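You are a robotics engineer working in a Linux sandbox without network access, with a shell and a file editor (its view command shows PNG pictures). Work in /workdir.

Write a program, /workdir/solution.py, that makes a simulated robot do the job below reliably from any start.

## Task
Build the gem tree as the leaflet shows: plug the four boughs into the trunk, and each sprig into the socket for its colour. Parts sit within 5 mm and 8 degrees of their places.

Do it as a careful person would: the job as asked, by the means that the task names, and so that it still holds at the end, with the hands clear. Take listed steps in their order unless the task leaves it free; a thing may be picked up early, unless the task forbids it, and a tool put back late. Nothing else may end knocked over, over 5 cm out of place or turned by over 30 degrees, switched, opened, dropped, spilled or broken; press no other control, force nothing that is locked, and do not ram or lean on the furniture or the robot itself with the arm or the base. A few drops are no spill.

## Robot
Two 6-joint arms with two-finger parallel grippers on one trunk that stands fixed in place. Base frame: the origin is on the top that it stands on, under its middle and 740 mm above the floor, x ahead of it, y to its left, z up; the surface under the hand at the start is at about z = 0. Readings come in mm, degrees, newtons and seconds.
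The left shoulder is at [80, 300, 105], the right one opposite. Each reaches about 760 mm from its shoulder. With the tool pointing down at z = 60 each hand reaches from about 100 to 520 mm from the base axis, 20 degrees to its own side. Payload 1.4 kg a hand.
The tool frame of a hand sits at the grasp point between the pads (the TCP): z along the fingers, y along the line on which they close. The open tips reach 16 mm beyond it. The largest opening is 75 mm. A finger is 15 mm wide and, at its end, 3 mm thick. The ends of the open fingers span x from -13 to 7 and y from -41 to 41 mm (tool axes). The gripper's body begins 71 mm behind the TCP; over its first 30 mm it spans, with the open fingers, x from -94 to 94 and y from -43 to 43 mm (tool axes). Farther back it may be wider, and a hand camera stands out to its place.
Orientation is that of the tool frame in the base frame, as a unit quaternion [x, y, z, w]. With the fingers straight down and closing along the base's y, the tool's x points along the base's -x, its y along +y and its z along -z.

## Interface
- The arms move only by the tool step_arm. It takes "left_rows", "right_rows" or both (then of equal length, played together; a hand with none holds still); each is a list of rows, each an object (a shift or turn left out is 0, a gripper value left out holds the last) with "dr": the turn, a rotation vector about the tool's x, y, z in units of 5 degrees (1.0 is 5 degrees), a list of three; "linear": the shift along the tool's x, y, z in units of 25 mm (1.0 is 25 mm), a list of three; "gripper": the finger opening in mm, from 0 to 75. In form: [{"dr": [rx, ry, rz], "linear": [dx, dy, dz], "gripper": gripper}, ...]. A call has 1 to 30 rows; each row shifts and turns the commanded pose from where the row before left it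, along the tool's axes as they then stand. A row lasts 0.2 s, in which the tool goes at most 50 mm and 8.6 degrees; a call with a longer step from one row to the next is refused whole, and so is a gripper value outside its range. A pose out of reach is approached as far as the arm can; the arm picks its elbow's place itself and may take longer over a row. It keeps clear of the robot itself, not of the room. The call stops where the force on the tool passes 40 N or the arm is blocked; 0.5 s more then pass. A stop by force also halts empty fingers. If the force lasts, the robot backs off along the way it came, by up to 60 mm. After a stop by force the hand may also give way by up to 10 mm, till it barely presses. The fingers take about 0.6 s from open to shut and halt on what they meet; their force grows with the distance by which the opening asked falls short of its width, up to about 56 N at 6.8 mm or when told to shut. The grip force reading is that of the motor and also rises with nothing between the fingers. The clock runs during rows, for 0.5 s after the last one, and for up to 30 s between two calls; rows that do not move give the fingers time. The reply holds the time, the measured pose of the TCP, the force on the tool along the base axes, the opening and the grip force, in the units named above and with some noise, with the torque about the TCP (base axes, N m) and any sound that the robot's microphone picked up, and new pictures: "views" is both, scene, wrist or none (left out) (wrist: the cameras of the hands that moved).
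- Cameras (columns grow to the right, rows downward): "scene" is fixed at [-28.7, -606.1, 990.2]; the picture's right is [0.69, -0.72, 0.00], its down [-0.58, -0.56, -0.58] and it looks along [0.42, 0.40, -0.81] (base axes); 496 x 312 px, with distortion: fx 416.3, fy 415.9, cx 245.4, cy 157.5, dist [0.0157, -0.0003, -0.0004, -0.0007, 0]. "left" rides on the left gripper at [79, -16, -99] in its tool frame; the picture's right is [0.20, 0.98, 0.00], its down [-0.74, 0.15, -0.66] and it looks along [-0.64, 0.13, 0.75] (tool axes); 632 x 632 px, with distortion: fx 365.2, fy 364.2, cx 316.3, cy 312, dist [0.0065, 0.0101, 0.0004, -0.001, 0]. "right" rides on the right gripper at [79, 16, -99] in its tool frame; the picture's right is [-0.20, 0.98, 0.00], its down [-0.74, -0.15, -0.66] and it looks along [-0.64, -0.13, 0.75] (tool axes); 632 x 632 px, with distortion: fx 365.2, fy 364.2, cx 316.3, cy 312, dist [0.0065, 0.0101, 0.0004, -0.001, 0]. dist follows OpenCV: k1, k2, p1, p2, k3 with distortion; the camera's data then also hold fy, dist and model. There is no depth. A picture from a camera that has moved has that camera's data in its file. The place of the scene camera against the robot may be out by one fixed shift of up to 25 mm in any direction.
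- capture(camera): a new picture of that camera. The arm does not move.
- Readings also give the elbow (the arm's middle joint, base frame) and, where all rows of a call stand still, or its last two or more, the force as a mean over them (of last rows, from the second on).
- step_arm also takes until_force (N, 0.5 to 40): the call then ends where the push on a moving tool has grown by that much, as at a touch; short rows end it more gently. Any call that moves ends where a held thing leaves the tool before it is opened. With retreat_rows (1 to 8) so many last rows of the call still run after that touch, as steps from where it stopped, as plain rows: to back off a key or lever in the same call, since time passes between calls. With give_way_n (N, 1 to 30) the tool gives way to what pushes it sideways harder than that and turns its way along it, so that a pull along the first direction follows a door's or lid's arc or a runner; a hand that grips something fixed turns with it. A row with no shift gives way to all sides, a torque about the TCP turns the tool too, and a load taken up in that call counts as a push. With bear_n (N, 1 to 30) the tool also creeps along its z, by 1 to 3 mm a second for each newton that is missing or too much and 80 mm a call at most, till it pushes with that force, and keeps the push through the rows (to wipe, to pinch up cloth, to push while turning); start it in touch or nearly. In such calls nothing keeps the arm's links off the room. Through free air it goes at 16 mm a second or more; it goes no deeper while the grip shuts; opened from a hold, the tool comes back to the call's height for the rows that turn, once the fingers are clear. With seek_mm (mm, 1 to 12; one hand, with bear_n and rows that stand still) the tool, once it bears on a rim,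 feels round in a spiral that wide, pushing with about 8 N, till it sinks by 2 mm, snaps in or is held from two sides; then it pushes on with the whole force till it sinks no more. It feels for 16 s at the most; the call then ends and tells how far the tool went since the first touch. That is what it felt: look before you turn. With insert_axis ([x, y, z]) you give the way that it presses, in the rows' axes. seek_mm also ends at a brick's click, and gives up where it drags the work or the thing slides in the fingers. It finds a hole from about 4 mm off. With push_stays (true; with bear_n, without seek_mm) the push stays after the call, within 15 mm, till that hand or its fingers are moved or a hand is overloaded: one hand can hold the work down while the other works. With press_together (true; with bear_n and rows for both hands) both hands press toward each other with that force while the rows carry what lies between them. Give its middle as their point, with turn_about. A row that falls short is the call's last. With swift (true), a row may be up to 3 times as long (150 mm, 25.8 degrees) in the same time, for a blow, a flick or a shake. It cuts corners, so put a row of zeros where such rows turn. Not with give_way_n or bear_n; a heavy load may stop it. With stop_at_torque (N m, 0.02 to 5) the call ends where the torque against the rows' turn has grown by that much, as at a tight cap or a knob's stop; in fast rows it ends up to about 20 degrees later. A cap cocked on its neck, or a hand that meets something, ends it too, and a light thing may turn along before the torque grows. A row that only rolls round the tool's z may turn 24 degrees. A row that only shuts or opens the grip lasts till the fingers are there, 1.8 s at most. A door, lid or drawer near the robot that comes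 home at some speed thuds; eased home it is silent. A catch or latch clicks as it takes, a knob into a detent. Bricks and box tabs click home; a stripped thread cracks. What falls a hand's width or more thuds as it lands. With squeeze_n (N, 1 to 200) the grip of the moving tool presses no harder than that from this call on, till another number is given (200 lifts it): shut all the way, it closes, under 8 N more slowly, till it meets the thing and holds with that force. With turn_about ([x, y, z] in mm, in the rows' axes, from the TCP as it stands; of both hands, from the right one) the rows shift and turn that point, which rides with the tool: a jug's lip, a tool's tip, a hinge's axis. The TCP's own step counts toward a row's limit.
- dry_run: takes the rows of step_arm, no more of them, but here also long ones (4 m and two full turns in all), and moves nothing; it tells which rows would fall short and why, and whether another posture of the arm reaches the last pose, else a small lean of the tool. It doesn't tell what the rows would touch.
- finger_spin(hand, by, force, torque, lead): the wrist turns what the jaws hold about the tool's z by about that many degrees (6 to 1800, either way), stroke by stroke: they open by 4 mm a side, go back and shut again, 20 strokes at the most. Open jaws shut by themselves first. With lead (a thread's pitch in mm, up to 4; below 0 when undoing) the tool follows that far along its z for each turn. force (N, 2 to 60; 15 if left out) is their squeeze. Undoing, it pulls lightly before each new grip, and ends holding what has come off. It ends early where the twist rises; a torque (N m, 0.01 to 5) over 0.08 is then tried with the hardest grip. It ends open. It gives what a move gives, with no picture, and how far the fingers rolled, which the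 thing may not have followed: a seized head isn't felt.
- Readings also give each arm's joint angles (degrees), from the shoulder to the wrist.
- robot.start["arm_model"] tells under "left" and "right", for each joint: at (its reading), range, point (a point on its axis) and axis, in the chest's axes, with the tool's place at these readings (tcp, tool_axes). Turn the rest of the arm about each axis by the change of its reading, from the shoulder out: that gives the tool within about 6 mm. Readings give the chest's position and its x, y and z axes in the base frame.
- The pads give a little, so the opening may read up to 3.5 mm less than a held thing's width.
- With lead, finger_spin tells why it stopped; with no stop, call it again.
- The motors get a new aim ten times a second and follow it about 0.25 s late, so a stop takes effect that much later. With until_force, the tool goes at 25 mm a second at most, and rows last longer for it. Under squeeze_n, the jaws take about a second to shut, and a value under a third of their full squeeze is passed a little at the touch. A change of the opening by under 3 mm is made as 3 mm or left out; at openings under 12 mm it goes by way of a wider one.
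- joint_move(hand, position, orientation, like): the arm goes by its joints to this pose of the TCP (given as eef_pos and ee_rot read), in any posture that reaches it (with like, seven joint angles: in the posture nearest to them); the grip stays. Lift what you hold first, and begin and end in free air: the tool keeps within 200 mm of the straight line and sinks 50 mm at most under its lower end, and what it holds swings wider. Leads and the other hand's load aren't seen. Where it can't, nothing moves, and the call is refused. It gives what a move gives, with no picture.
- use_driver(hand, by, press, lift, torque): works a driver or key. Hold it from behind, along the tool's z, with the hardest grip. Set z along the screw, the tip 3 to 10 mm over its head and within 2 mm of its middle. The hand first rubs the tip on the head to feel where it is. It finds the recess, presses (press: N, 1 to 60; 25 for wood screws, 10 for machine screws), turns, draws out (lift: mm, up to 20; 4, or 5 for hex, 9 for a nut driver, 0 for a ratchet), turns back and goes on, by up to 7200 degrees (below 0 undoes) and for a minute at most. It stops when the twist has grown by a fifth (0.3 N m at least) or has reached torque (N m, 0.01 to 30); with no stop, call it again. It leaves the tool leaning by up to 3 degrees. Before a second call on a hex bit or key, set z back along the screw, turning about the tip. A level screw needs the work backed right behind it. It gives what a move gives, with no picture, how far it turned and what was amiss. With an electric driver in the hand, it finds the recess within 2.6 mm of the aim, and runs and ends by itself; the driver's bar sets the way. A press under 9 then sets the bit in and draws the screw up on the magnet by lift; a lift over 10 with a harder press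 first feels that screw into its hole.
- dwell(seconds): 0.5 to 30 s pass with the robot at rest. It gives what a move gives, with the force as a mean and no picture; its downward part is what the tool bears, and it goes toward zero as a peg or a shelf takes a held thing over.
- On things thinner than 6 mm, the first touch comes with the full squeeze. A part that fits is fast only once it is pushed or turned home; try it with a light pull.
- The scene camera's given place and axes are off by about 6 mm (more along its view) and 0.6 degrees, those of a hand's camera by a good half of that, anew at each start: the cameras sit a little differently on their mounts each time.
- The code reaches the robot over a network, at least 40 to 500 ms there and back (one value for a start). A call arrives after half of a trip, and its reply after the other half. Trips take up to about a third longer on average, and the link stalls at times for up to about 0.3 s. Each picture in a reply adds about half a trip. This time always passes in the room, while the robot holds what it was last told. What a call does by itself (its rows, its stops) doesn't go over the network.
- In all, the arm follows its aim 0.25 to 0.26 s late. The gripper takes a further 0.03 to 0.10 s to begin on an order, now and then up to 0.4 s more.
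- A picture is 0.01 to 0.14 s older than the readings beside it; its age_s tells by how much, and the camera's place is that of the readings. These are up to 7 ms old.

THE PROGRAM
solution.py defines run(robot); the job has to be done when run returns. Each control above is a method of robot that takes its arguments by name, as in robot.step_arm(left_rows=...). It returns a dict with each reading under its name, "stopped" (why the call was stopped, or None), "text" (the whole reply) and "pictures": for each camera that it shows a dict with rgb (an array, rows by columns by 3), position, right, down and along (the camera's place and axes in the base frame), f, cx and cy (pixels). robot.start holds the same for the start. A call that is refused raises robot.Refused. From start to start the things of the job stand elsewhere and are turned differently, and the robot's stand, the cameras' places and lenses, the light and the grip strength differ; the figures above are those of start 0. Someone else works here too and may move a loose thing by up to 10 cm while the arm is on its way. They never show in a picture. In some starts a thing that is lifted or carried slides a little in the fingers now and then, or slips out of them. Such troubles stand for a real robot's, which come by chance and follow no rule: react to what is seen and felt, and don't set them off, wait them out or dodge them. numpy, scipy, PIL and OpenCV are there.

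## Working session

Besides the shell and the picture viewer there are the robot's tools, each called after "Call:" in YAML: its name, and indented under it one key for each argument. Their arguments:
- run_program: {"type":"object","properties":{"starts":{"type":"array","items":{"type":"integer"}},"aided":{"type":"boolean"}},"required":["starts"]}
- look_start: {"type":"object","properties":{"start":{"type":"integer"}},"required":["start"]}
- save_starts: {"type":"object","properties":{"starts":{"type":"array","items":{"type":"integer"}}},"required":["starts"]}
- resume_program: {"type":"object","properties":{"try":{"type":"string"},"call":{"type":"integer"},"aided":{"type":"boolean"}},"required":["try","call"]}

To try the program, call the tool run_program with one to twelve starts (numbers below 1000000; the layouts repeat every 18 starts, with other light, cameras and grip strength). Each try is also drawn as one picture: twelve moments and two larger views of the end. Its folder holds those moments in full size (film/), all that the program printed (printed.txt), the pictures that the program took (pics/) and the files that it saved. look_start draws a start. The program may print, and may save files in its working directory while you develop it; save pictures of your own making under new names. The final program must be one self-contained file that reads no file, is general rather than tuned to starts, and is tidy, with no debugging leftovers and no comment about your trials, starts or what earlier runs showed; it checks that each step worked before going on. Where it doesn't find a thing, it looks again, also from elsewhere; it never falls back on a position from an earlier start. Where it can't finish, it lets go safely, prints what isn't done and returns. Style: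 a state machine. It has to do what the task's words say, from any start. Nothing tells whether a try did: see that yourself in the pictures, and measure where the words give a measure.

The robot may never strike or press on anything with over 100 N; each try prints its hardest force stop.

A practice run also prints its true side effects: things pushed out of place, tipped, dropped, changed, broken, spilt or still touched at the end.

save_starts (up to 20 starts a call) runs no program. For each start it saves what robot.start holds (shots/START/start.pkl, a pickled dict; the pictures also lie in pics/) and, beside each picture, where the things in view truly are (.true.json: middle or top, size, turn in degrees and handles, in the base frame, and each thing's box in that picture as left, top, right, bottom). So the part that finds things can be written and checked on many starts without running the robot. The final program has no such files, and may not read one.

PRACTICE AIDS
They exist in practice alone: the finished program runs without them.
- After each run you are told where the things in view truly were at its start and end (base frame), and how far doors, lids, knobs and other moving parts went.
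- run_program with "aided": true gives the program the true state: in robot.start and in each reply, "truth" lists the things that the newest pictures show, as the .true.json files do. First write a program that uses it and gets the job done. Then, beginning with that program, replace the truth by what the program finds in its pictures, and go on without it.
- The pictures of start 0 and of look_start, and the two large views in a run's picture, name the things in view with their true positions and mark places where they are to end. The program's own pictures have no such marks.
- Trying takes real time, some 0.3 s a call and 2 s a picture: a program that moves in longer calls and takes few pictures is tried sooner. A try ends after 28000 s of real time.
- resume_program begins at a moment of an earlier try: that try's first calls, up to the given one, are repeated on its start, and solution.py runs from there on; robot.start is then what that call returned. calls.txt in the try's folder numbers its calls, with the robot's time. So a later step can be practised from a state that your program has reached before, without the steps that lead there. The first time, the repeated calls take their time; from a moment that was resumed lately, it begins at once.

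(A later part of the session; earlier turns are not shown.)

Call:
run_program:
  starts: [318,319,320,321,322,323,324,325]

```text
start 318: the program ran to its end; ended at 1865 s after 740 calls; force stops 0; side effects: none; picture: runs/029_start318/film.png
truly, at the start (base frame, mm): copper trunk on its stone middle [401.0, 10.0, 100.0], turned -91.0 degrees; long copper bough middle [247.0, -283.0, 36.0], turned -93.0 degrees; long copper bough middle [410.0, -290.0, 36.0], turned -93.0 degrees; short copper bough middle [328.0, -289.0, 37.0], turned 87.0 degrees; short copper bough middle [492.0, -296.0, 37.0], turned 87.0 degrees; yellow citrine sprig middle [291.0, 259.0, 36.0], turned -87.0 degrees; purple amethyst sprig middle [169.0, 252.0, 36.0], turned -87.0 degrees; green aventurine sprig middle [352.0, 263.0, 36.0], turned -87.0 degrees; green aventurine sprig middle [234.0, 196.0, 36.0], turned -87.0 degrees; purple amethyst sprig middle [409.0, 327.0, 36.0], turned -87.0 degrees; green aventurine sprig middle [227.0, 316.0, 36.0], turned -87.0 degrees; green aventurine sprig middle [295.0, 200.0, 36.0], turned -87.0 degrees; red garnet sprig middle [413.0, 267.0, 36.0], turned -87.0 degrees; orange carnelian sprig middle [348.0, 323.0, 36.0], turned -87.0 degrees; red garnet sprig middle [230.0, 256.0, 36.0], turned -87.0 degrees; orange carnelian sprig middle [287.0, 319.0, 36.0], turned -87.0 degrees
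truly, at the end (base frame, mm): copper trunk on its stone middle [401.0, 10.0, 100.0], turned -91.0 degrees; long copper bough middle [399.0, -60.0, 110.0], turned -91.0 degrees; long copper bough middle [400.0, 86.0, 110.0], turned 89.0 degrees; short copper bough middle [464.0, 12.0, 153.0], turned -1.0 degrees; short copper bough middle [335.0, 14.0, 153.0], turned 179.0 degrees; yellow citrine sprig middle [399.0, 13.0, 215.0], turned -120.0 degrees; purple amethyst sprig middle [398.0, -111.0, 146.0], turned -80.0 degrees; green aventurine sprig middle [367.0, -65.0, 157.0], turned -72.0 degrees; green aventurine sprig middle [430.0, -66.0, 157.0], turned -110.0 degrees; purple amethyst sprig middle [401.0, 138.0, 146.0], turned -179.0 degrees; green aventurine sprig middle [433.0, 92.0, 157.0], turned -162.0 degrees; green aventurine sprig middle [369.0, 92.0, 157.0], turned -78.0 degrees; red garnet sprig middle [507.0, 11.0, 191.0], turned -160.0 degrees; orange carnelian sprig middle [336.0, -17.0, 202.0], turned -122.0 degrees; orange carnelian sprig middle [463.0, 43.0, 202.0], turned -139.0 degrees; red garnet sprig middle [292.0, 14.0, 191.0], turned -100.0 degrees
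grasp: the trunk isn't where it was
push_home: the left arm stopped: out of reach
The gem tree is built.

start 319: the program ran to its end; ended at 1266 s after 616 calls; force stops 0; side effects: none; picture: runs/029_start319/film.png
truly, at the start (base frame, mm): copper trunk on its stone middle [350.0, -90.0, 100.0], turned -72.0 degrees; long copper bough middle [363.0, -354.0, 36.0], turned -82.0 degrees; long copper bough middle [525.0, -331.0, 36.0], turned -82.0 degrees; short copper bough middle [444.0, -345.0, 37.0], turned 98.0 degrees; short copper bough middle [606.0, -321.0, 37.0], turned 98.0 degrees; yellow citrine sprig middle [291.0, 119.0, 36.0], turned -92.0 degrees; purple amethyst sprig middle [169.0, 123.0, 36.0], turned -92.0 degrees; green aventurine sprig middle [352.0, 118.0, 36.0], turned -92.0 degrees; green aventurine sprig middle [228.0, 61.0, 36.0], turned -92.0 degrees; purple amethyst sprig middle [415.0, 176.0, 36.0], turned -92.0 degrees; green aventurine sprig middle [232.0, 181.0, 36.0], turned -92.0 degrees; green aventurine sprig middle [289.0, 59.0, 36.0], turned -92.0 degrees; red garnet sprig middle [413.0, 116.0, 36.0], turned -92.0 degrees; orange carnelian sprig middle [167.0, 63.0, 36.0], turned -92.0 degrees; orange carnelian sprig middle [354.0, 178.0, 36.0], turned -92.0 degrees; red garnet sprig middle [230.0, 121.0, 36.0], turned -92.0 degrees
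truly, at the end (base frame, mm): copper trunk on its stone middle [350.0, -90.0, 100.0], turned -72.0 degrees; long copper bough middle [326.0, -18.0, 110.0], turned 108.0 degrees; long copper bough middle [370.0, -158.0, 110.0], turned -72.0 degrees; short copper bough middle [286.0, -108.0, 153.0], turned -162.0 degrees; short copper bough middle [409.0, -69.0, 153.0], turned 18.0 degrees; yellow citrine sprig middle [348.0, -88.0, 215.0], turned -71.0 degrees; purple amethyst sprig middle [385.0, -207.0, 146.0], turned -164.0 degrees; green aventurine sprig middle [341.0, -173.0, 157.0], turned -142.0 degrees; green aventurine sprig middle [402.0, -154.0, 157.0], turned -92.0 degrees; purple amethyst sprig middle [310.0, 31.0, 146.0], turned -115.0 degrees; green aventurine sprig middle [293.0, -23.0, 157.0], turned -142.0 degrees; green aventurine sprig middle [354.0, -3.0, 157.0], turned -83.0 degrees; red garnet sprig middle [245.0, -121.0, 191.0], turned -92.0 degrees; orange carnelian sprig middle [297.0, -136.0, 202.0], turned -132.0 degrees; orange carnelian sprig middle [278.0, -77.0, 202.0], turned -133.0 degrees; red garnet sprig middle [450.0, -55.0, 191.0], turned -102.0 degrees
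The gem tree is built.

start 320: the program ran to its end; ended at 1442 s after 623 calls; force stops 0; side effects: none; picture: runs/029_start320/film.png
truly, at the start (base frame, mm): copper trunk on its stone middle [392.0, -194.0, 100.0], turned -79.0 degrees; long copper bough middle [215.0, -438.0, 36.0], turned -111.0 degrees; long copper bough middle [368.0, -496.0, 36.0], turned -111.0 degrees; short copper bough middle [291.0, -469.0, 37.0], turned 69.0 degrees; short copper bough middle [444.0, -526.0, 37.0], turned 69.0 degrees; yellow citrine sprig middle [266.0, 82.0, 36.0], turned -76.0 degrees; purple amethyst sprig middle [147.0, 53.0, 36.0], turned -76.0 degrees; green aventurine sprig middle [325.0, 96.0, 36.0], turned -76.0 degrees; green aventurine sprig middle [221.0, 9.0, 36.0], turned -76.0 degrees; purple amethyst sprig middle [370.0, 169.0, 36.0], turned -76.0 degrees; green aventurine sprig middle [192.0, 126.0, 36.0], turned -76.0 degrees; green aventurine sprig middle [280.0, 23.0, 36.0], turned -76.0 degrees; red garnet sprig middle [384.0, 111.0, 36.0], turned -76.0 degrees; orange carnelian sprig middle [162.0, -5.0, 36.0], turned -76.0 degrees; orange carnelian sprig middle [311.0, 154.0, 36.0], turned -76.0 degrees; red garnet sprig middle [207.0, 67.0, 36.0], turned -76.0 degrees
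truly, at the end (base frame, mm): copper trunk on its stone middle [392.0, -194.0, 100.0], turned -79.0 degrees; long copper bough middle [376.0, -120.0, 110.0], turned 101.0 degrees; long copper bough middle [403.0, -264.0, 110.0], turned -79.0 degrees; short copper bough middle [326.0, -204.0, 153.0], turned -169.0 degrees; short copper bough middle [453.0, -180.0, 153.0], turned 11.0 degrees; yellow citrine sprig middle [390.0, -192.0, 215.0], turned -119.0 degrees; purple amethyst sprig middle [413.0, -314.0, 146.0], turned 58.0 degrees; green aventurine sprig middle [436.0, -263.0, 157.0], turned -147.0 degrees; green aventurine sprig middle [406.0, -109.0, 157.0], turned -109.0 degrees; purple amethyst sprig middle [366.0, -69.0, 146.0], turned -126.0 degrees; green aventurine sprig middle [373.0, -275.0, 157.0], turned -131.0 degrees; green aventurine sprig middle [343.0, -121.0, 157.0], turned -106.0 degrees; red garnet sprig middle [284.0, -212.0, 191.0], turned -120.0 degrees; orange carnelian sprig middle [322.0, -173.0, 202.0], turned -90.0 degrees; orange carnelian sprig middle [445.0, -150.0, 202.0], turned -99.0 degrees; red garnet sprig middle [495.0, -172.0, 191.0], turned -109.0 degrees
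The gem tree is built.

start 321: the program ran to its end; ended at 1325 s after 617 calls; force stops 0; side effects: none; picture: runs/029_start321/film.png
truly, at the start (base frame, mm): copper trunk on its stone middle [369.0, -125.0, 100.0], turned -99.0 degrees; long copper bough middle [175.0, -385.0, 36.0], turned -90.0 degrees; long copper bough middle [339.0, -385.0, 36.0], turned -90.0 degrees; short copper bough middle [257.0, -387.0, 37.0], turned 90.0 degrees; short copper bough middle [421.0, -387.0, 37.0], turned 90.0 degrees; yellow citrine sprig middle [255.0, 105.0, 36.0], turned -102.0 degrees; purple amethyst sprig middle [135.0, 130.0, 36.0], turned -102.0 degrees; green aventurine sprig middle [314.0, 92.0, 36.0], turned -102.0 degrees; green aventurine sprig middle [182.0, 59.0, 36.0], turned -102.0 degrees; purple amethyst sprig middle [386.0, 138.0, 36.0], turned -102.0 degrees; green aventurine sprig middle [207.0, 176.0, 36.0], turned -102.0 degrees; green aventurine sprig middle [242.0, 46.0, 36.0], turned -102.0 degrees; red garnet sprig middle [374.0, 79.0, 36.0], turned -102.0 degrees; orange carnelian sprig middle [123.0, 71.0, 36.0], turned -102.0 degrees; orange carnelian sprig middle [327.0, 151.0, 36.0], turned -102.0 degrees; red garnet sprig middle [195.0, 117.0, 36.0], turned -102.0 degrees
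truly, at the end (base frame, mm): copper trunk on its stone middle [369.0, -125.0, 100.0], turned -99.0 degrees; long copper bough middle [378.0, -49.0, 110.0], turned 81.0 degrees; long copper bough middle [356.0, -194.0, 110.0], turned -99.0 degrees; short copper bough middle [303.0, -112.0, 153.0], turned 171.0 degrees; short copper bough middle [431.0, -131.0, 153.0], turned -9.0 degrees; yellow citrine sprig middle [367.0, -122.0, 215.0], turned -139.0 degrees; purple amethyst sprig middle [349.0, -245.0, 146.0], turned -109.0 degrees; green aventurine sprig middle [411.0, -49.0, 157.0], turned -119.0 degrees; green aventurine sprig middle [387.0, -205.0, 157.0], turned -123.0 degrees; purple amethyst sprig middle [386.0, 1.0, 146.0], turned -148.0 degrees; green aventurine sprig middle [324.0, -195.0, 157.0], turned 170.0 degrees; green aventurine sprig middle [348.0, -39.0, 157.0], turned -123.0 degrees; red garnet sprig middle [261.0, -106.0, 191.0], turned -57.0 degrees; orange carnelian sprig middle [310.0, -82.0, 202.0], turned -108.0 degrees; orange carnelian sprig middle [425.0, -161.0, 202.0], turned -101.0 degrees; red garnet sprig middle [474.0, -138.0, 191.0], turned -129.0 degrees
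The gem tree is built.

start 322: the program ran to its end; ended at 1370 s after 643 calls; force stops 0; side effects: none; picture: runs/029_start322/film.png
truly, at the start (base frame, mm): copper trunk on its stone middle [318.0, -119.0, 100.0], turned -81.0 degrees; long copper bough middle [376.0, -363.0, 36.0], turned -79.0 degrees; short copper bough middle [296.0, -381.0, 37.0], turned 101.0 degrees; short copper bough middle [457.0, -350.0, 37.0], turned 101.0 degrees; yellow citrine sprig middle [275.0, 157.0, 36.0], turned -112.0 degrees; purple amethyst sprig middle [162.0, 203.0, 36.0], turned -112.0 degrees; green aventurine sprig middle [331.0, 135.0, 36.0], turned -112.0 degrees; green aventurine sprig middle [196.0, 125.0, 36.0], turned -112.0 degrees; purple amethyst sprig middle [410.0, 167.0, 36.0], turned -112.0 degrees; green aventurine sprig middle [241.0, 236.0, 36.0], turned -112.0 degrees; green aventurine sprig middle [252.0, 102.0, 36.0], turned -112.0 degrees; red garnet sprig middle [388.0, 112.0, 36.0], turned -112.0 degrees; orange carnelian sprig middle [139.0, 148.0, 36.0], turned -112.0 degrees; orange carnelian sprig middle [354.0, 190.0, 36.0], turned -112.0 degrees; red garnet sprig middle [218.0, 180.0, 36.0], turned -112.0 degrees; orange carnelian sprig middle [297.0, 213.0, 36.0], turned -112.0 degrees
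truly, at the end (base frame, mm): copper trunk on its stone middle [318.0, -119.0, 100.0], turned -81.0 degrees; long copper bough middle [305.0, -44.0, 110.0], turned 99.0 degrees; long copper bough middle [327.0, -189.0, 110.0], turned -81.0 degrees; short copper bough middle [379.0, -107.0, 153.0], turned 9.0 degrees; short copper bough middle [252.0, -126.0, 153.0], turned -171.0 degrees; yellow citrine sprig middle [315.0, -116.0, 215.0], turned -152.0 degrees; purple amethyst sprig middle [334.0, -239.0, 146.0], turned -175.0 degrees; green aventurine sprig middle [296.0, -199.0, 157.0], turned -151.0 degrees; green aventurine sprig middle [272.0, -43.0, 157.0], turned -62.0 degrees; purple amethyst sprig middle [297.0, 7.0, 146.0], turned 138.0 degrees; green aventurine sprig middle [336.0, -33.0, 157.0], turned 178.0 degrees; green aventurine sprig middle [359.0, -190.0, 157.0], turned -153.0 degrees; red garnet sprig middle [209.0, -132.0, 191.0], turned -131.0 degrees; orange carnelian sprig middle [382.0, -137.0, 202.0], turned -132.0 degrees; orange carnelian sprig middle [249.0, -95.0, 202.0], turned -162.0 degrees; red garnet sprig middle [422.0, -100.0, 191.0], turned 128.0 degrees
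The gem tree is built.

start 323: the program ran to its end; ended at 1426 s after 654 calls; force stops 0; side effects: none; picture: runs/029_start323/film.png
truly, at the start (base frame, mm): copper trunk on its stone middle [347.0, -204.0, 100.0], turned -82.0 degrees; long copper bough middle [316.0, -422.0, 36.0], turned -96.0 degrees; short copper bough middle [235.0, -416.0, 37.0], turned 84.0 degrees; short copper bough middle [398.0, -433.0, 37.0], turned 84.0 degrees; yellow citrine sprig middle [230.0, 18.0, 36.0], turned -104.0 degrees; purple amethyst sprig middle [111.0, 47.0, 36.0], turned -104.0 degrees; green aventurine sprig middle [289.0, 3.0, 36.0], turned -104.0 degrees; green aventurine sprig middle [156.0, -26.0, 36.0], turned -104.0 degrees; purple amethyst sprig middle [362.0, 47.0, 36.0], turned -104.0 degrees; green aventurine sprig middle [185.0, 91.0, 36.0], turned -104.0 degrees; green aventurine sprig middle [215.0, -40.0, 36.0], turned -104.0 degrees; red garnet sprig middle [348.0, -11.0, 36.0], turned -104.0 degrees; orange carnelian sprig middle [97.0, -11.0, 36.0], turned -104.0 degrees; orange carnelian sprig middle [303.0, 62.0, 36.0], turned -104.0 degrees; red garnet sprig middle [170.0, 32.0, 36.0], turned -104.0 degrees; orange carnelian sprig middle [244.0, 76.0, 36.0], turned -104.0 degrees
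truly, at the end (base frame, mm): copper trunk on its stone middle [347.0, -204.0, 100.0], turned -82.0 degrees; long copper bough middle [334.0, -129.0, 110.0], turned 98.0 degrees; long copper bough middle [355.0, -274.0, 110.0], turned -82.0 degrees; short copper bough middle [281.0, -210.0, 153.0], turned -172.0 degrees; short copper bough middle [409.0, -192.0, 153.0], turned 8.0 degrees; yellow citrine sprig middle [345.0, -201.0, 215.0], turned -143.0 degrees; purple amethyst sprig middle [363.0, -325.0, 146.0], turned 50.0 degrees; green aventurine sprig middle [388.0, -275.0, 157.0], turned -152.0 degrees; green aventurine sprig middle [365.0, -118.0, 157.0], turned -110.0 degrees; purple amethyst sprig middle [327.0, -78.0, 146.0], turned -127.0 degrees; green aventurine sprig middle [325.0, -284.0, 157.0], turned 138.0 degrees; green aventurine sprig middle [302.0, -128.0, 157.0], turned -111.0 degrees; red garnet sprig middle [238.0, -217.0, 191.0], turned -71.0 degrees; orange carnelian sprig middle [278.0, -179.0, 202.0], turned 118.0 degrees; orange carnelian sprig middle [287.0, -241.0, 202.0], turned -142.0 degrees; red garnet sprig middle [451.0, -186.0, 191.0], turned 129.0 degrees
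push_home: the short bough didn't go home
The gem tree is built.

start 324: the program ran to its end; ended at 1389 s after 638 calls; force stops 0; side effects: none; picture: runs/029_start324/film.png
truly, at the start (base frame, mm): copper trunk on its stone middle [401.0, -200.0, 100.0], turned -106.0 degrees; long copper bough middle [362.0, -435.0, 36.0], turned -97.0 degrees; long copper bough middle [525.0, -455.0, 36.0], turned -97.0 degrees; short copper bough middle [443.0, -447.0, 37.0], turned 83.0 degrees; short copper bough middle [606.0, -467.0, 37.0], turned 83.0 degrees; yellow citrine sprig middle [246.0, 62.0, 36.0], turned -102.0 degrees; purple amethyst sprig middle [126.0, 87.0, 36.0], turned -102.0 degrees; green aventurine sprig middle [305.0, 50.0, 36.0], turned -102.0 degrees; green aventurine sprig middle [174.0, 16.0, 36.0], turned -102.0 degrees; purple amethyst sprig middle [377.0, 96.0, 36.0], turned -102.0 degrees; green aventurine sprig middle [198.0, 134.0, 36.0], turned -102.0 degrees; green aventurine sprig middle [233.0, 4.0, 36.0], turned -102.0 degrees; red garnet sprig middle [365.0, 37.0, 36.0], turned -102.0 degrees; orange carnelian sprig middle [114.0, 29.0, 36.0], turned -102.0 degrees; orange carnelian sprig middle [318.0, 109.0, 36.0], turned -102.0 degrees; red garnet sprig middle [186.0, 75.0, 36.0], turned -102.0 degrees
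truly, at the end (base frame, mm): copper trunk on its stone middle [401.0, -200.0, 100.0], turned -106.0 degrees; long copper bough middle [420.0, -126.0, 110.0], turned 74.0 degrees; long copper bough middle [380.0, -267.0, 110.0], turned -106.0 degrees; short copper bough middle [462.0, -214.0, 153.0], turned -16.0 degrees; short copper bough middle [338.0, -179.0, 153.0], turned 164.0 degrees; yellow citrine sprig middle [400.0, -197.0, 215.0], turned -150.0 degrees; purple amethyst sprig middle [367.0, -317.0, 146.0], turned 164.0 degrees; green aventurine sprig middle [391.0, -112.0, 157.0], turned -134.0 degrees; green aventurine sprig middle [409.0, -281.0, 157.0], turned -135.0 degrees; purple amethyst sprig middle [433.0, -76.0, 146.0], turned -125.0 degrees; green aventurine sprig middle [348.0, -264.0, 157.0], turned -116.0 degrees; green aventurine sprig middle [452.0, -129.0, 157.0], turned -123.0 degrees; red garnet sprig middle [296.0, -168.0, 191.0], turned -166.0 degrees; orange carnelian sprig middle [348.0, -150.0, 202.0], turned 165.0 degrees; orange carnelian sprig middle [331.0, -209.0, 202.0], turned -146.0 degrees; red garnet sprig middle [504.0, -226.0, 191.0], turned -124.0 degrees
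The gem tree is built.

start 325: the program ran to its end; ended at 1292 s after 618 calls; force stops 0; side effects: none; picture: runs/029_start325/film.png
truly, at the start (base frame, mm): copper trunk on its stone middle [358.0, -223.0, 100.0], turned -127.0 degrees; long copper bough middle [247.0, -451.0, 36.0], turned -108.0 degrees; long copper bough middle [402.0, -503.0, 36.0], turned -108.0 degrees; short copper bough middle [324.0, -479.0, 37.0], turned 72.0 degrees; short copper bough middle [479.0, -530.0, 37.0], turned 72.0 degrees; yellow citrine sprig middle [263.0, 38.0, 36.0], turned -63.0 degrees; purple amethyst sprig middle [155.0, -18.0, 36.0], turned -63.0 degrees; green aventurine sprig middle [318.0, 65.0, 36.0], turned -63.0 degrees; green aventurine sprig middle [236.0, -43.0, 36.0], turned -63.0 degrees; purple amethyst sprig middle [345.0, 147.0, 36.0], turned -63.0 degrees; green aventurine sprig middle [182.0, 64.0, 36.0], turned -63.0 degrees; green aventurine sprig middle [290.0, -16.0, 36.0], turned -63.0 degrees; red garnet sprig middle [372.0, 93.0, 36.0], turned -63.0 degrees; orange carnelian sprig middle [182.0, -71.0, 36.0], turned -63.0 degrees; orange carnelian sprig middle [290.0, 119.0, 36.0], turned -63.0 degrees; red garnet sprig middle [209.0, 10.0, 36.0], turned -63.0 degrees
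truly, at the end (base frame, mm): copper trunk on its stone middle [358.0, -223.0, 100.0], turned -127.0 degrees; long copper bough middle [402.0, -161.0, 110.0], turned 53.0 degrees; long copper bough middle [314.0, -278.0, 110.0], turned -127.0 degrees; short copper bough middle [409.0, -259.0, 153.0], turned -37.0 degrees; short copper bough middle [307.0, -180.0, 153.0], turned 143.0 degrees; yellow citrine sprig middle [358.0, -220.0, 215.0], turned -107.0 degrees; purple amethyst sprig middle [433.0, -120.0, 146.0], turned -90.0 degrees; green aventurine sprig middle [285.0, -263.0, 157.0], turned -137.0 degrees; green aventurine sprig middle [431.0, -176.0, 157.0], turned -43.0 degrees; purple amethyst sprig middle [283.0, -319.0, 146.0], turned -87.0 degrees; green aventurine sprig middle [380.0, -137.0, 157.0], turned -137.0 degrees; green aventurine sprig middle [336.0, -302.0, 157.0], turned -67.0 degrees; red garnet sprig middle [272.0, -154.0, 191.0], turned -68.0 degrees; orange carnelian sprig middle [289.0, -206.0, 202.0], turned -98.0 degrees; orange carnelian sprig middle [427.0, -233.0, 202.0], turned -108.0 degrees; red garnet sprig middle [444.0, -285.0, 191.0], turned -157.0 degrees
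The gem tree is built.
```

```bash
cd /workdir; cp solution.py final_candidate2.txt; ls runs/029_start318 | head; ls runs/029_start318/pics | tail -6; cat > dev/ends.py <<'E'
import sys,glob,cv2,numpy as np
ims=[]
for d in sorted(glob.glob(f'/workdir/runs/{sys.argv[1]}_start*')):
    fs=sorted(glob.glob(d+'/pics/*.png'),key=lambda f:int(f.split('/')[-1].split('_')[0]))[-3:]
    for f in fs[:2]:
        im=cv2.flip(cv2.imread(f),-1)[230:630,116:516].copy();cv2.putText(im,d.split('start')[1],(5,20),0,.7,(0,255,255),2);ims.append(im)
while len(ims)%4: ims.append(ims[0]*0)
cv2.imwrite('/workdir/v/a.png',np.vstack([np.hstack(ims[i:i+4]) for i in range(0,len(ims),4)]))
E
python3 dev/ends.py 029
```

```text
calls.txt
film
film.png
pics
printed.txt
solution.py
795_left.json
795_left.png
798_right.json
798_right.png
801_left.json
801_left.png
```

View /workdir/v/a.png

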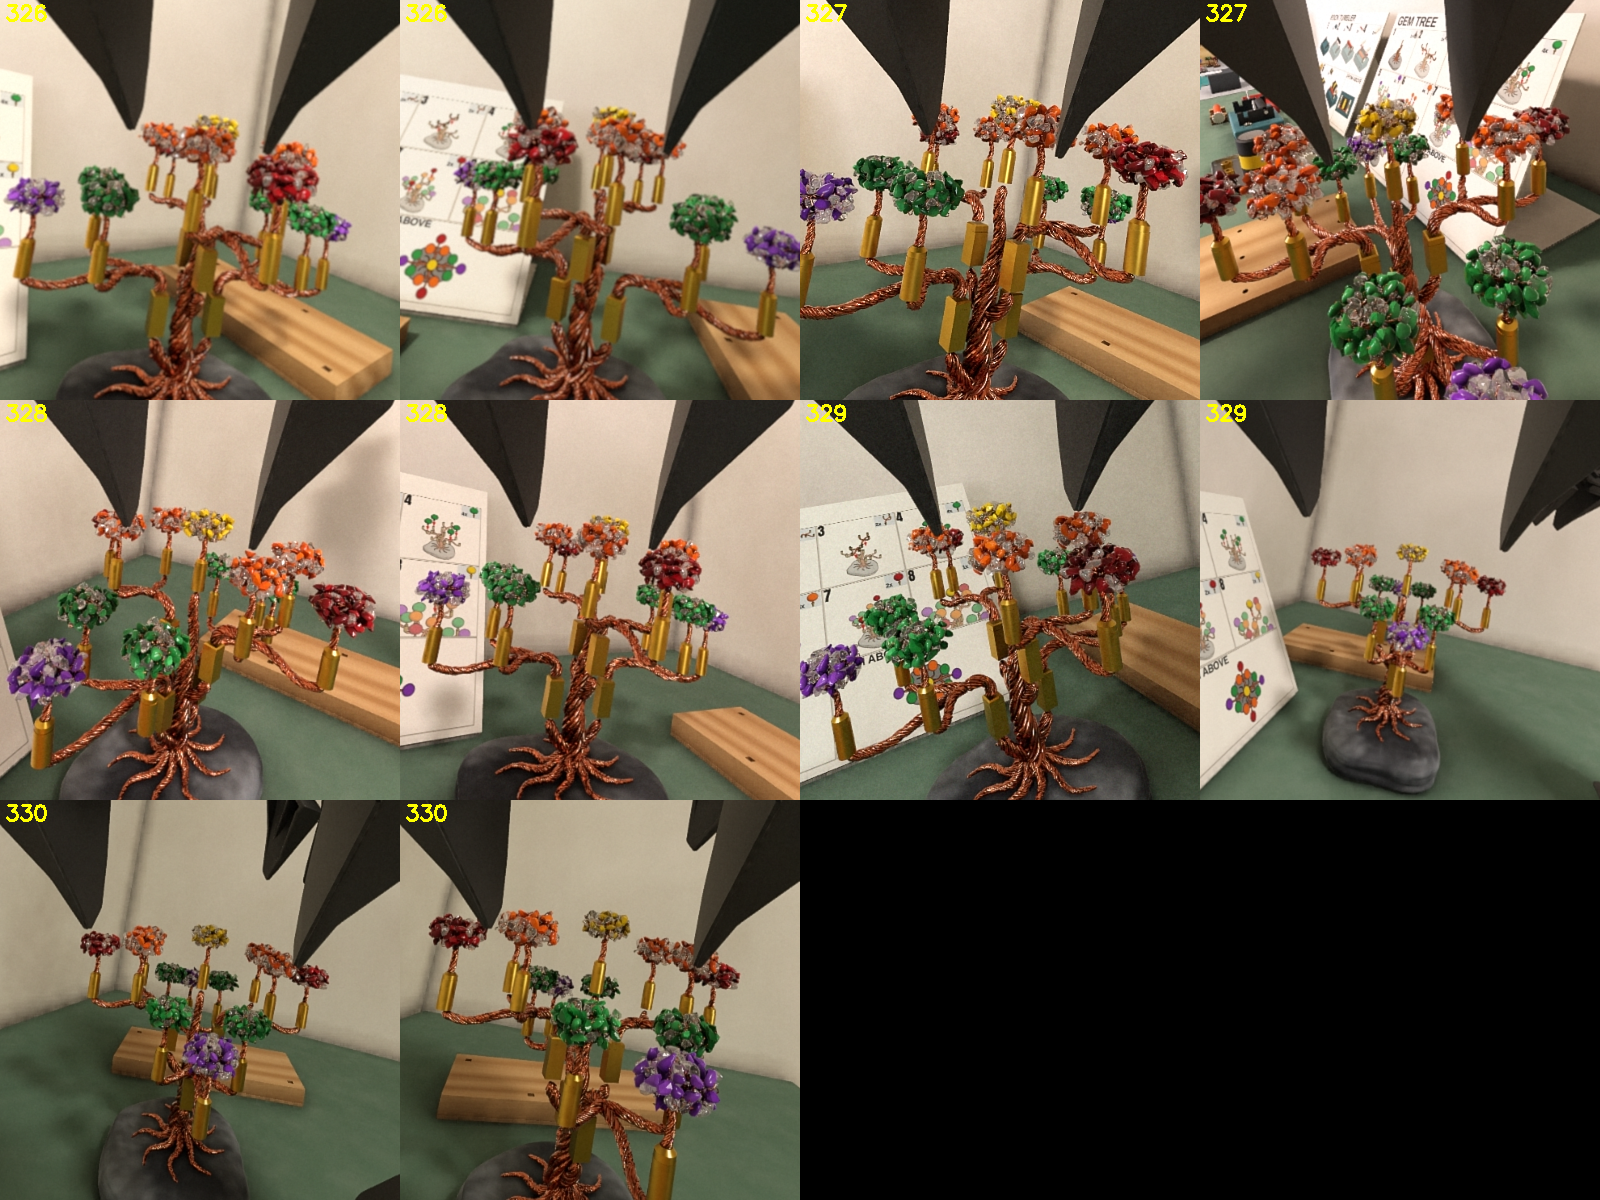

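Call:
run_program:
  starts: [326,327,328,329,330]

```text
start 326: the program ran to its end; ended at 1631 s after 669 calls; force stops 0; side effects: none; picture: runs/030_start326/film.png
truly, at the start (base frame, mm): copper trunk on its stone middle [389.0, -39.0, 100.0], turned -117.0 degrees; long copper bough middle [337.0, -249.0, 36.0], turned -94.0 degrees; long copper bough middle [501.0, -260.0, 36.0], turned -94.0 degrees; short copper bough middle [419.0, -257.0, 37.0], turned 86.0 degrees; short copper bough middle [582.0, -268.0, 37.0], turned 86.0 degrees; yellow citrine sprig middle [348.0, 206.0, 36.0], turned -96.0 degrees; purple amethyst sprig middle [227.0, 218.0, 36.0], turned -96.0 degrees; green aventurine sprig middle [409.0, 200.0, 36.0], turned -96.0 degrees; green aventurine sprig middle [281.0, 152.0, 36.0], turned -96.0 degrees; purple amethyst sprig middle [475.0, 253.0, 36.0], turned -96.0 degrees; green aventurine sprig middle [293.0, 272.0, 36.0], turned -96.0 degrees; green aventurine sprig middle [342.0, 146.0, 36.0], turned -96.0 degrees; red garnet sprig middle [469.0, 194.0, 36.0], turned -96.0 degrees; orange carnelian sprig middle [220.0, 159.0, 36.0], turned -96.0 degrees; orange carnelian sprig middle [415.0, 259.0, 36.0], turned -96.0 degrees; red garnet sprig middle [287.0, 212.0, 36.0], turned -96.0 degrees
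truly, at the end (base frame, mm): copper trunk on its stone middle [390.0, -39.0, 100.0], turned -117.0 degrees; long copper bough middle [422.0, 30.0, 110.0], turned 63.0 degrees; long copper bough middle [356.0, -101.0, 110.0], turned -117.0 degrees; short copper bough middle [446.0, -65.0, 153.0], turned -27.0 degrees; short copper bough middle [331.0, -6.0, 153.0], turned 153.0 degrees; yellow citrine sprig middle [389.0, -35.0, 215.0], turned -127.0 degrees; purple amethyst sprig middle [333.0, -146.0, 146.0], turned -77.0 degrees; green aventurine sprig middle [325.0, -91.0, 157.0], turned -107.0 degrees; green aventurine sprig middle [382.0, -120.0, 157.0], turned -135.0 degrees; purple amethyst sprig middle [445.0, 76.0, 146.0], turned -115.0 degrees; green aventurine sprig middle [453.0, 21.0, 157.0], turned -86.0 degrees; green aventurine sprig middle [396.0, 50.0, 157.0], turned -96.0 degrees; red garnet sprig middle [293.0, 13.0, 191.0], turned -87.0 degrees; orange carnelian sprig middle [431.0, -91.0, 202.0], turned -127.0 degrees; orange carnelian sprig middle [459.0, -36.0, 202.0], turned -127.0 degrees; red garnet sprig middle [485.0, -84.0, 191.0], turned -148.0 degrees
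The gem tree is built.

start 327: the program ran to its end; ended at 1611 s after 668 calls; force stops 0; side effects: none; picture: runs/030_start327/film.png
truly, at the start (base frame, mm): copper trunk on its stone middle [384.0, -27.0, 100.0], turned -103.0 degrees; long copper bough middle [203.0, -271.0, 36.0], turned -89.0 degrees; long copper bough middle [367.0, -269.0, 36.0], turned -89.0 degrees; short copper bough middle [285.0, -272.0, 37.0], turned 91.0 degrees; short copper bough middle [449.0, -270.0, 37.0], turned 91.0 degrees; yellow citrine sprig middle [278.0, 215.0, 36.0], turned -92.0 degrees; purple amethyst sprig middle [156.0, 220.0, 36.0], turned -92.0 degrees; green aventurine sprig middle [339.0, 212.0, 36.0], turned -92.0 degrees; green aventurine sprig middle [215.0, 157.0, 36.0], turned -92.0 degrees; purple amethyst sprig middle [402.0, 270.0, 36.0], turned -92.0 degrees; green aventurine sprig middle [219.0, 277.0, 36.0], turned -92.0 degrees; green aventurine sprig middle [276.0, 155.0, 36.0], turned -92.0 degrees; red garnet sprig middle [400.0, 210.0, 36.0], turned -92.0 degrees; orange carnelian sprig middle [154.0, 160.0, 36.0], turned -92.0 degrees; orange carnelian sprig middle [341.0, 272.0, 36.0], turned -92.0 degrees; red garnet sprig middle [217.0, 217.0, 36.0], turned -92.0 degrees
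truly, at the end (base frame, mm): copper trunk on its stone middle [384.0, -27.0, 100.0], turned -103.0 degrees; long copper bough middle [398.0, 48.0, 110.0], turned 77.0 degrees; long copper bough middle [366.0, -95.0, 110.0], turned -103.0 degrees; short copper bough middle [445.0, -38.0, 153.0], turned -13.0 degrees; short copper bough middle [319.0, -9.0, 153.0], turned 167.0 degrees; yellow citrine sprig middle [382.0, -23.0, 215.0], turned -113.0 degrees; purple amethyst sprig middle [355.0, -145.0, 146.0], turned -63.0 degrees; green aventurine sprig middle [334.0, -94.0, 157.0], turned -93.0 degrees; green aventurine sprig middle [396.0, -108.0, 157.0], turned -122.0 degrees; purple amethyst sprig middle [410.0, 98.0, 146.0], turned -140.0 degrees; green aventurine sprig middle [431.0, 46.0, 157.0], turned -173.0 degrees; green aventurine sprig middle [369.0, 60.0, 157.0], turned -92.0 degrees; red garnet sprig middle [277.0, 1.0, 191.0], turned -73.0 degrees; orange carnelian sprig middle [437.0, -68.0, 202.0], turned -113.0 degrees; orange carnelian sprig middle [314.0, -39.0, 202.0], turned -143.0 degrees; red garnet sprig middle [487.0, -47.0, 191.0], turned -135.0 degrees
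The gem tree is built.

start 328: the program ran to its end; ended at 1422 s after 670 calls; force stops 0; side effects: none; picture: runs/030_start328/film.png
truly, at the start (base frame, mm): copper trunk on its stone middle [399.0, -33.0, 100.0], turned -106.0 degrees; long copper bough middle [181.0, -266.0, 36.0], turned -97.0 degrees; long copper bough middle [344.0, -287.0, 36.0], turned -97.0 degrees; short copper bough middle [425.0, -299.0, 37.0], turned 83.0 degrees; yellow citrine sprig middle [328.0, 223.0, 36.0], turned -93.0 degrees; purple amethyst sprig middle [207.0, 228.0, 36.0], turned -93.0 degrees; green aventurine sprig middle [389.0, 220.0, 36.0], turned -93.0 degrees; green aventurine sprig middle [265.0, 166.0, 36.0], turned -93.0 degrees; purple amethyst sprig middle [453.0, 278.0, 36.0], turned -93.0 degrees; green aventurine sprig middle [270.0, 286.0, 36.0], turned -93.0 degrees; green aventurine sprig middle [326.0, 163.0, 36.0], turned -93.0 degrees; red garnet sprig middle [450.0, 218.0, 36.0], turned -93.0 degrees; orange carnelian sprig middle [204.0, 168.0, 36.0], turned -93.0 degrees; orange carnelian sprig middle [392.0, 280.0, 36.0], turned -93.0 degrees; red garnet sprig middle [268.0, 226.0, 36.0], turned -93.0 degrees; orange carnelian sprig middle [331.0, 283.0, 36.0], turned -93.0 degrees
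truly, at the end (base frame, mm): copper trunk on its stone middle [399.0, -33.0, 100.0], turned -106.0 degrees; long copper bough middle [377.0, -100.0, 110.0], turned -106.0 degrees; long copper bough middle [418.0, 40.0, 110.0], turned 74.0 degrees; short copper bough middle [460.0, -48.0, 153.0], turned -16.0 degrees; short copper bough middle [336.0, -12.0, 153.0], turned 164.0 degrees; yellow citrine sprig middle [397.0, -30.0, 215.0], turned -117.0 degrees; purple amethyst sprig middle [363.0, -150.0, 146.0], turned -65.0 degrees; green aventurine sprig middle [451.0, 37.0, 157.0], turned -77.0 degrees; green aventurine sprig middle [406.0, -115.0, 157.0], turned -126.0 degrees; purple amethyst sprig middle [433.0, 89.0, 146.0], turned -105.0 degrees; green aventurine sprig middle [345.0, -97.0, 157.0], turned -97.0 degrees; green aventurine sprig middle [390.0, 55.0, 157.0], turned -95.0 degrees; red garnet sprig middle [294.0, 0.0, 191.0], turned -77.0 degrees; orange carnelian sprig middle [449.0, -78.0, 202.0], turned -109.0 degrees; orange carnelian sprig middle [346.0, 18.0, 202.0], turned -166.0 degrees; red garnet sprig middle [501.0, -60.0, 191.0], turned -76.0 degrees
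The gem tree is built.

start 329: the program ran to its end; ended at 1450 s after 666 calls; force stops 0; side effects: none; picture: runs/030_start329/film.png
truly, at the start (base frame, mm): copper trunk on its stone middle [352.0, -345.0, 100.0], turned -77.0 degrees; long copper bough middle [331.0, -576.0, 36.0], turned -85.0 degrees; long copper bough middle [494.0, -561.0, 36.0], turned -85.0 degrees; short copper bough middle [576.0, -556.0, 37.0], turned 95.0 degrees; yellow citrine sprig middle [235.0, -64.0, 36.0], turned -68.0 degrees; purple amethyst sprig middle [122.0, -110.0, 36.0], turned -68.0 degrees; green aventurine sprig middle [291.0, -41.0, 36.0], turned -68.0 degrees; green aventurine sprig middle [201.0, -143.0, 36.0], turned -68.0 degrees; purple amethyst sprig middle [325.0, 38.0, 36.0], turned -68.0 degrees; green aventurine sprig middle [156.0, -32.0, 36.0], turned -68.0 degrees; green aventurine sprig middle [258.0, -120.0, 36.0], turned -68.0 degrees; red garnet sprig middle [348.0, -18.0, 36.0], turned -68.0 degrees; orange carnelian sprig middle [145.0, -166.0, 36.0], turned -68.0 degrees; orange carnelian sprig middle [269.0, 14.0, 36.0], turned -68.0 degrees; red garnet sprig middle [178.0, -87.0, 36.0], turned -68.0 degrees; orange carnelian sprig middle [212.0, -9.0, 36.0], turned -68.0 degrees
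truly, at the end (base frame, mm): copper trunk on its stone middle [352.0, -345.0, 100.0], turned -77.0 degrees; long copper bough middle [333.0, -271.0, 110.0], turned 103.0 degrees; long copper bough middle [366.0, -414.0, 110.0], turned -77.0 degrees; short copper bough middle [412.0, -328.0, 153.0], turned 13.0 degrees; short copper bough middle [286.0, -357.0, 153.0], turned -167.0 degrees; yellow citrine sprig middle [349.0, -343.0, 215.0], turned -127.0 degrees; purple amethyst sprig middle [321.0, -221.0, 146.0], turned -28.0 degrees; green aventurine sprig middle [363.0, -258.0, 157.0], turned -146.0 degrees; green aventurine sprig middle [336.0, -427.0, 157.0], turned -147.0 degrees; purple amethyst sprig middle [378.0, -464.0, 146.0], turned 144.0 degrees; green aventurine sprig middle [301.0, -273.0, 157.0], turned -107.0 degrees; green aventurine sprig middle [398.0, -412.0, 157.0], turned -66.0 degrees; red garnet sprig middle [454.0, -318.0, 191.0], turned -97.0 degrees; orange carnelian sprig middle [404.0, -298.0, 202.0], turned -76.0 degrees; orange carnelian sprig middle [418.0, -359.0, 202.0], turned -148.0 degrees; red garnet sprig middle [245.0, -367.0, 191.0], turned -107.0 degrees
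The gem tree is built.

start 330: the program ran to its end; ended at 1325 s after 629 calls; force stops 0; side effects: none; picture: runs/030_start330/film.png
truly, at the start (base frame, mm): copper trunk on its stone middle [260.0, -440.0, 100.0], turned -69.0 degrees; long copper bough middle [171.0, -707.0, 36.0], turned -74.0 degrees; short copper bough middle [250.0, -686.0, 37.0], turned 106.0 degrees; short copper bough middle [408.0, -642.0, 37.0], turned 106.0 degrees; yellow citrine sprig middle [219.0, -136.0, 36.0], turned -104.0 degrees; purple amethyst sprig middle [100.0, -107.0, 36.0], turned -104.0 degrees; green aventurine sprig middle [278.0, -151.0, 36.0], turned -104.0 degrees; green aventurine sprig middle [145.0, -180.0, 36.0], turned -104.0 degrees; purple amethyst sprig middle [352.0, -107.0, 36.0], turned -104.0 degrees; green aventurine sprig middle [174.0, -63.0, 36.0], turned -104.0 degrees; green aventurine sprig middle [204.0, -194.0, 36.0], turned -104.0 degrees; red garnet sprig middle [337.0, -165.0, 36.0], turned -104.0 degrees; orange carnelian sprig middle [86.0, -165.0, 36.0], turned -104.0 degrees; orange carnelian sprig middle [292.0, -92.0, 36.0], turned -104.0 degrees; red garnet sprig middle [159.0, -122.0, 36.0], turned -104.0 degrees; orange carnelian sprig middle [233.0, -78.0, 36.0], turned -104.0 degrees
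truly, at the end (base frame, mm): copper trunk on its stone middle [260.0, -440.0, 100.0], turned -69.0 degrees; long copper bough middle [231.0, -370.0, 110.0], turned 111.0 degrees; long copper bough middle [283.0, -507.0, 110.0], turned -69.0 degrees; short copper bough middle [196.0, -461.0, 153.0], turned -159.0 degrees; short copper bough middle [317.0, -415.0, 153.0], turned 21.0 degrees; yellow citrine sprig middle [257.0, -438.0, 215.0], turned -180.0 degrees; purple amethyst sprig middle [301.0, -555.0, 146.0], turned 68.0 degrees; green aventurine sprig middle [199.0, -376.0, 157.0], turned -157.0 degrees; green aventurine sprig middle [255.0, -523.0, 157.0], turned 160.0 degrees; purple amethyst sprig middle [213.0, -322.0, 146.0], turned -158.0 degrees; green aventurine sprig middle [259.0, -353.0, 157.0], turned 130.0 degrees; green aventurine sprig middle [315.0, -501.0, 157.0], turned -109.0 degrees; red garnet sprig middle [156.0, -477.0, 191.0], turned 140.0 degrees; orange carnelian sprig middle [209.0, -490.0, 202.0], turned 160.0 degrees; orange carnelian sprig middle [327.0, -445.0, 202.0], turned -179.0 degrees; red garnet sprig middle [357.0, -400.0, 191.0], turned -100.0 degrees
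The gem tree is built.
```

```bash
cd /workdir; cmp solution.py final_candidate2.txt && cmp solution.py runs/030_start330/solution.py && echo same; python3 dev/ends.py 030; python3 -c "
import cv2;i=cv2.imread('/workdir/v/a.png');cv2.imwrite('/workdir/v/b.png',cv2.resize(i,None,fx=.8,fy=.8,interpolation=cv2.INTER_AREA))"
```

```text
same
```

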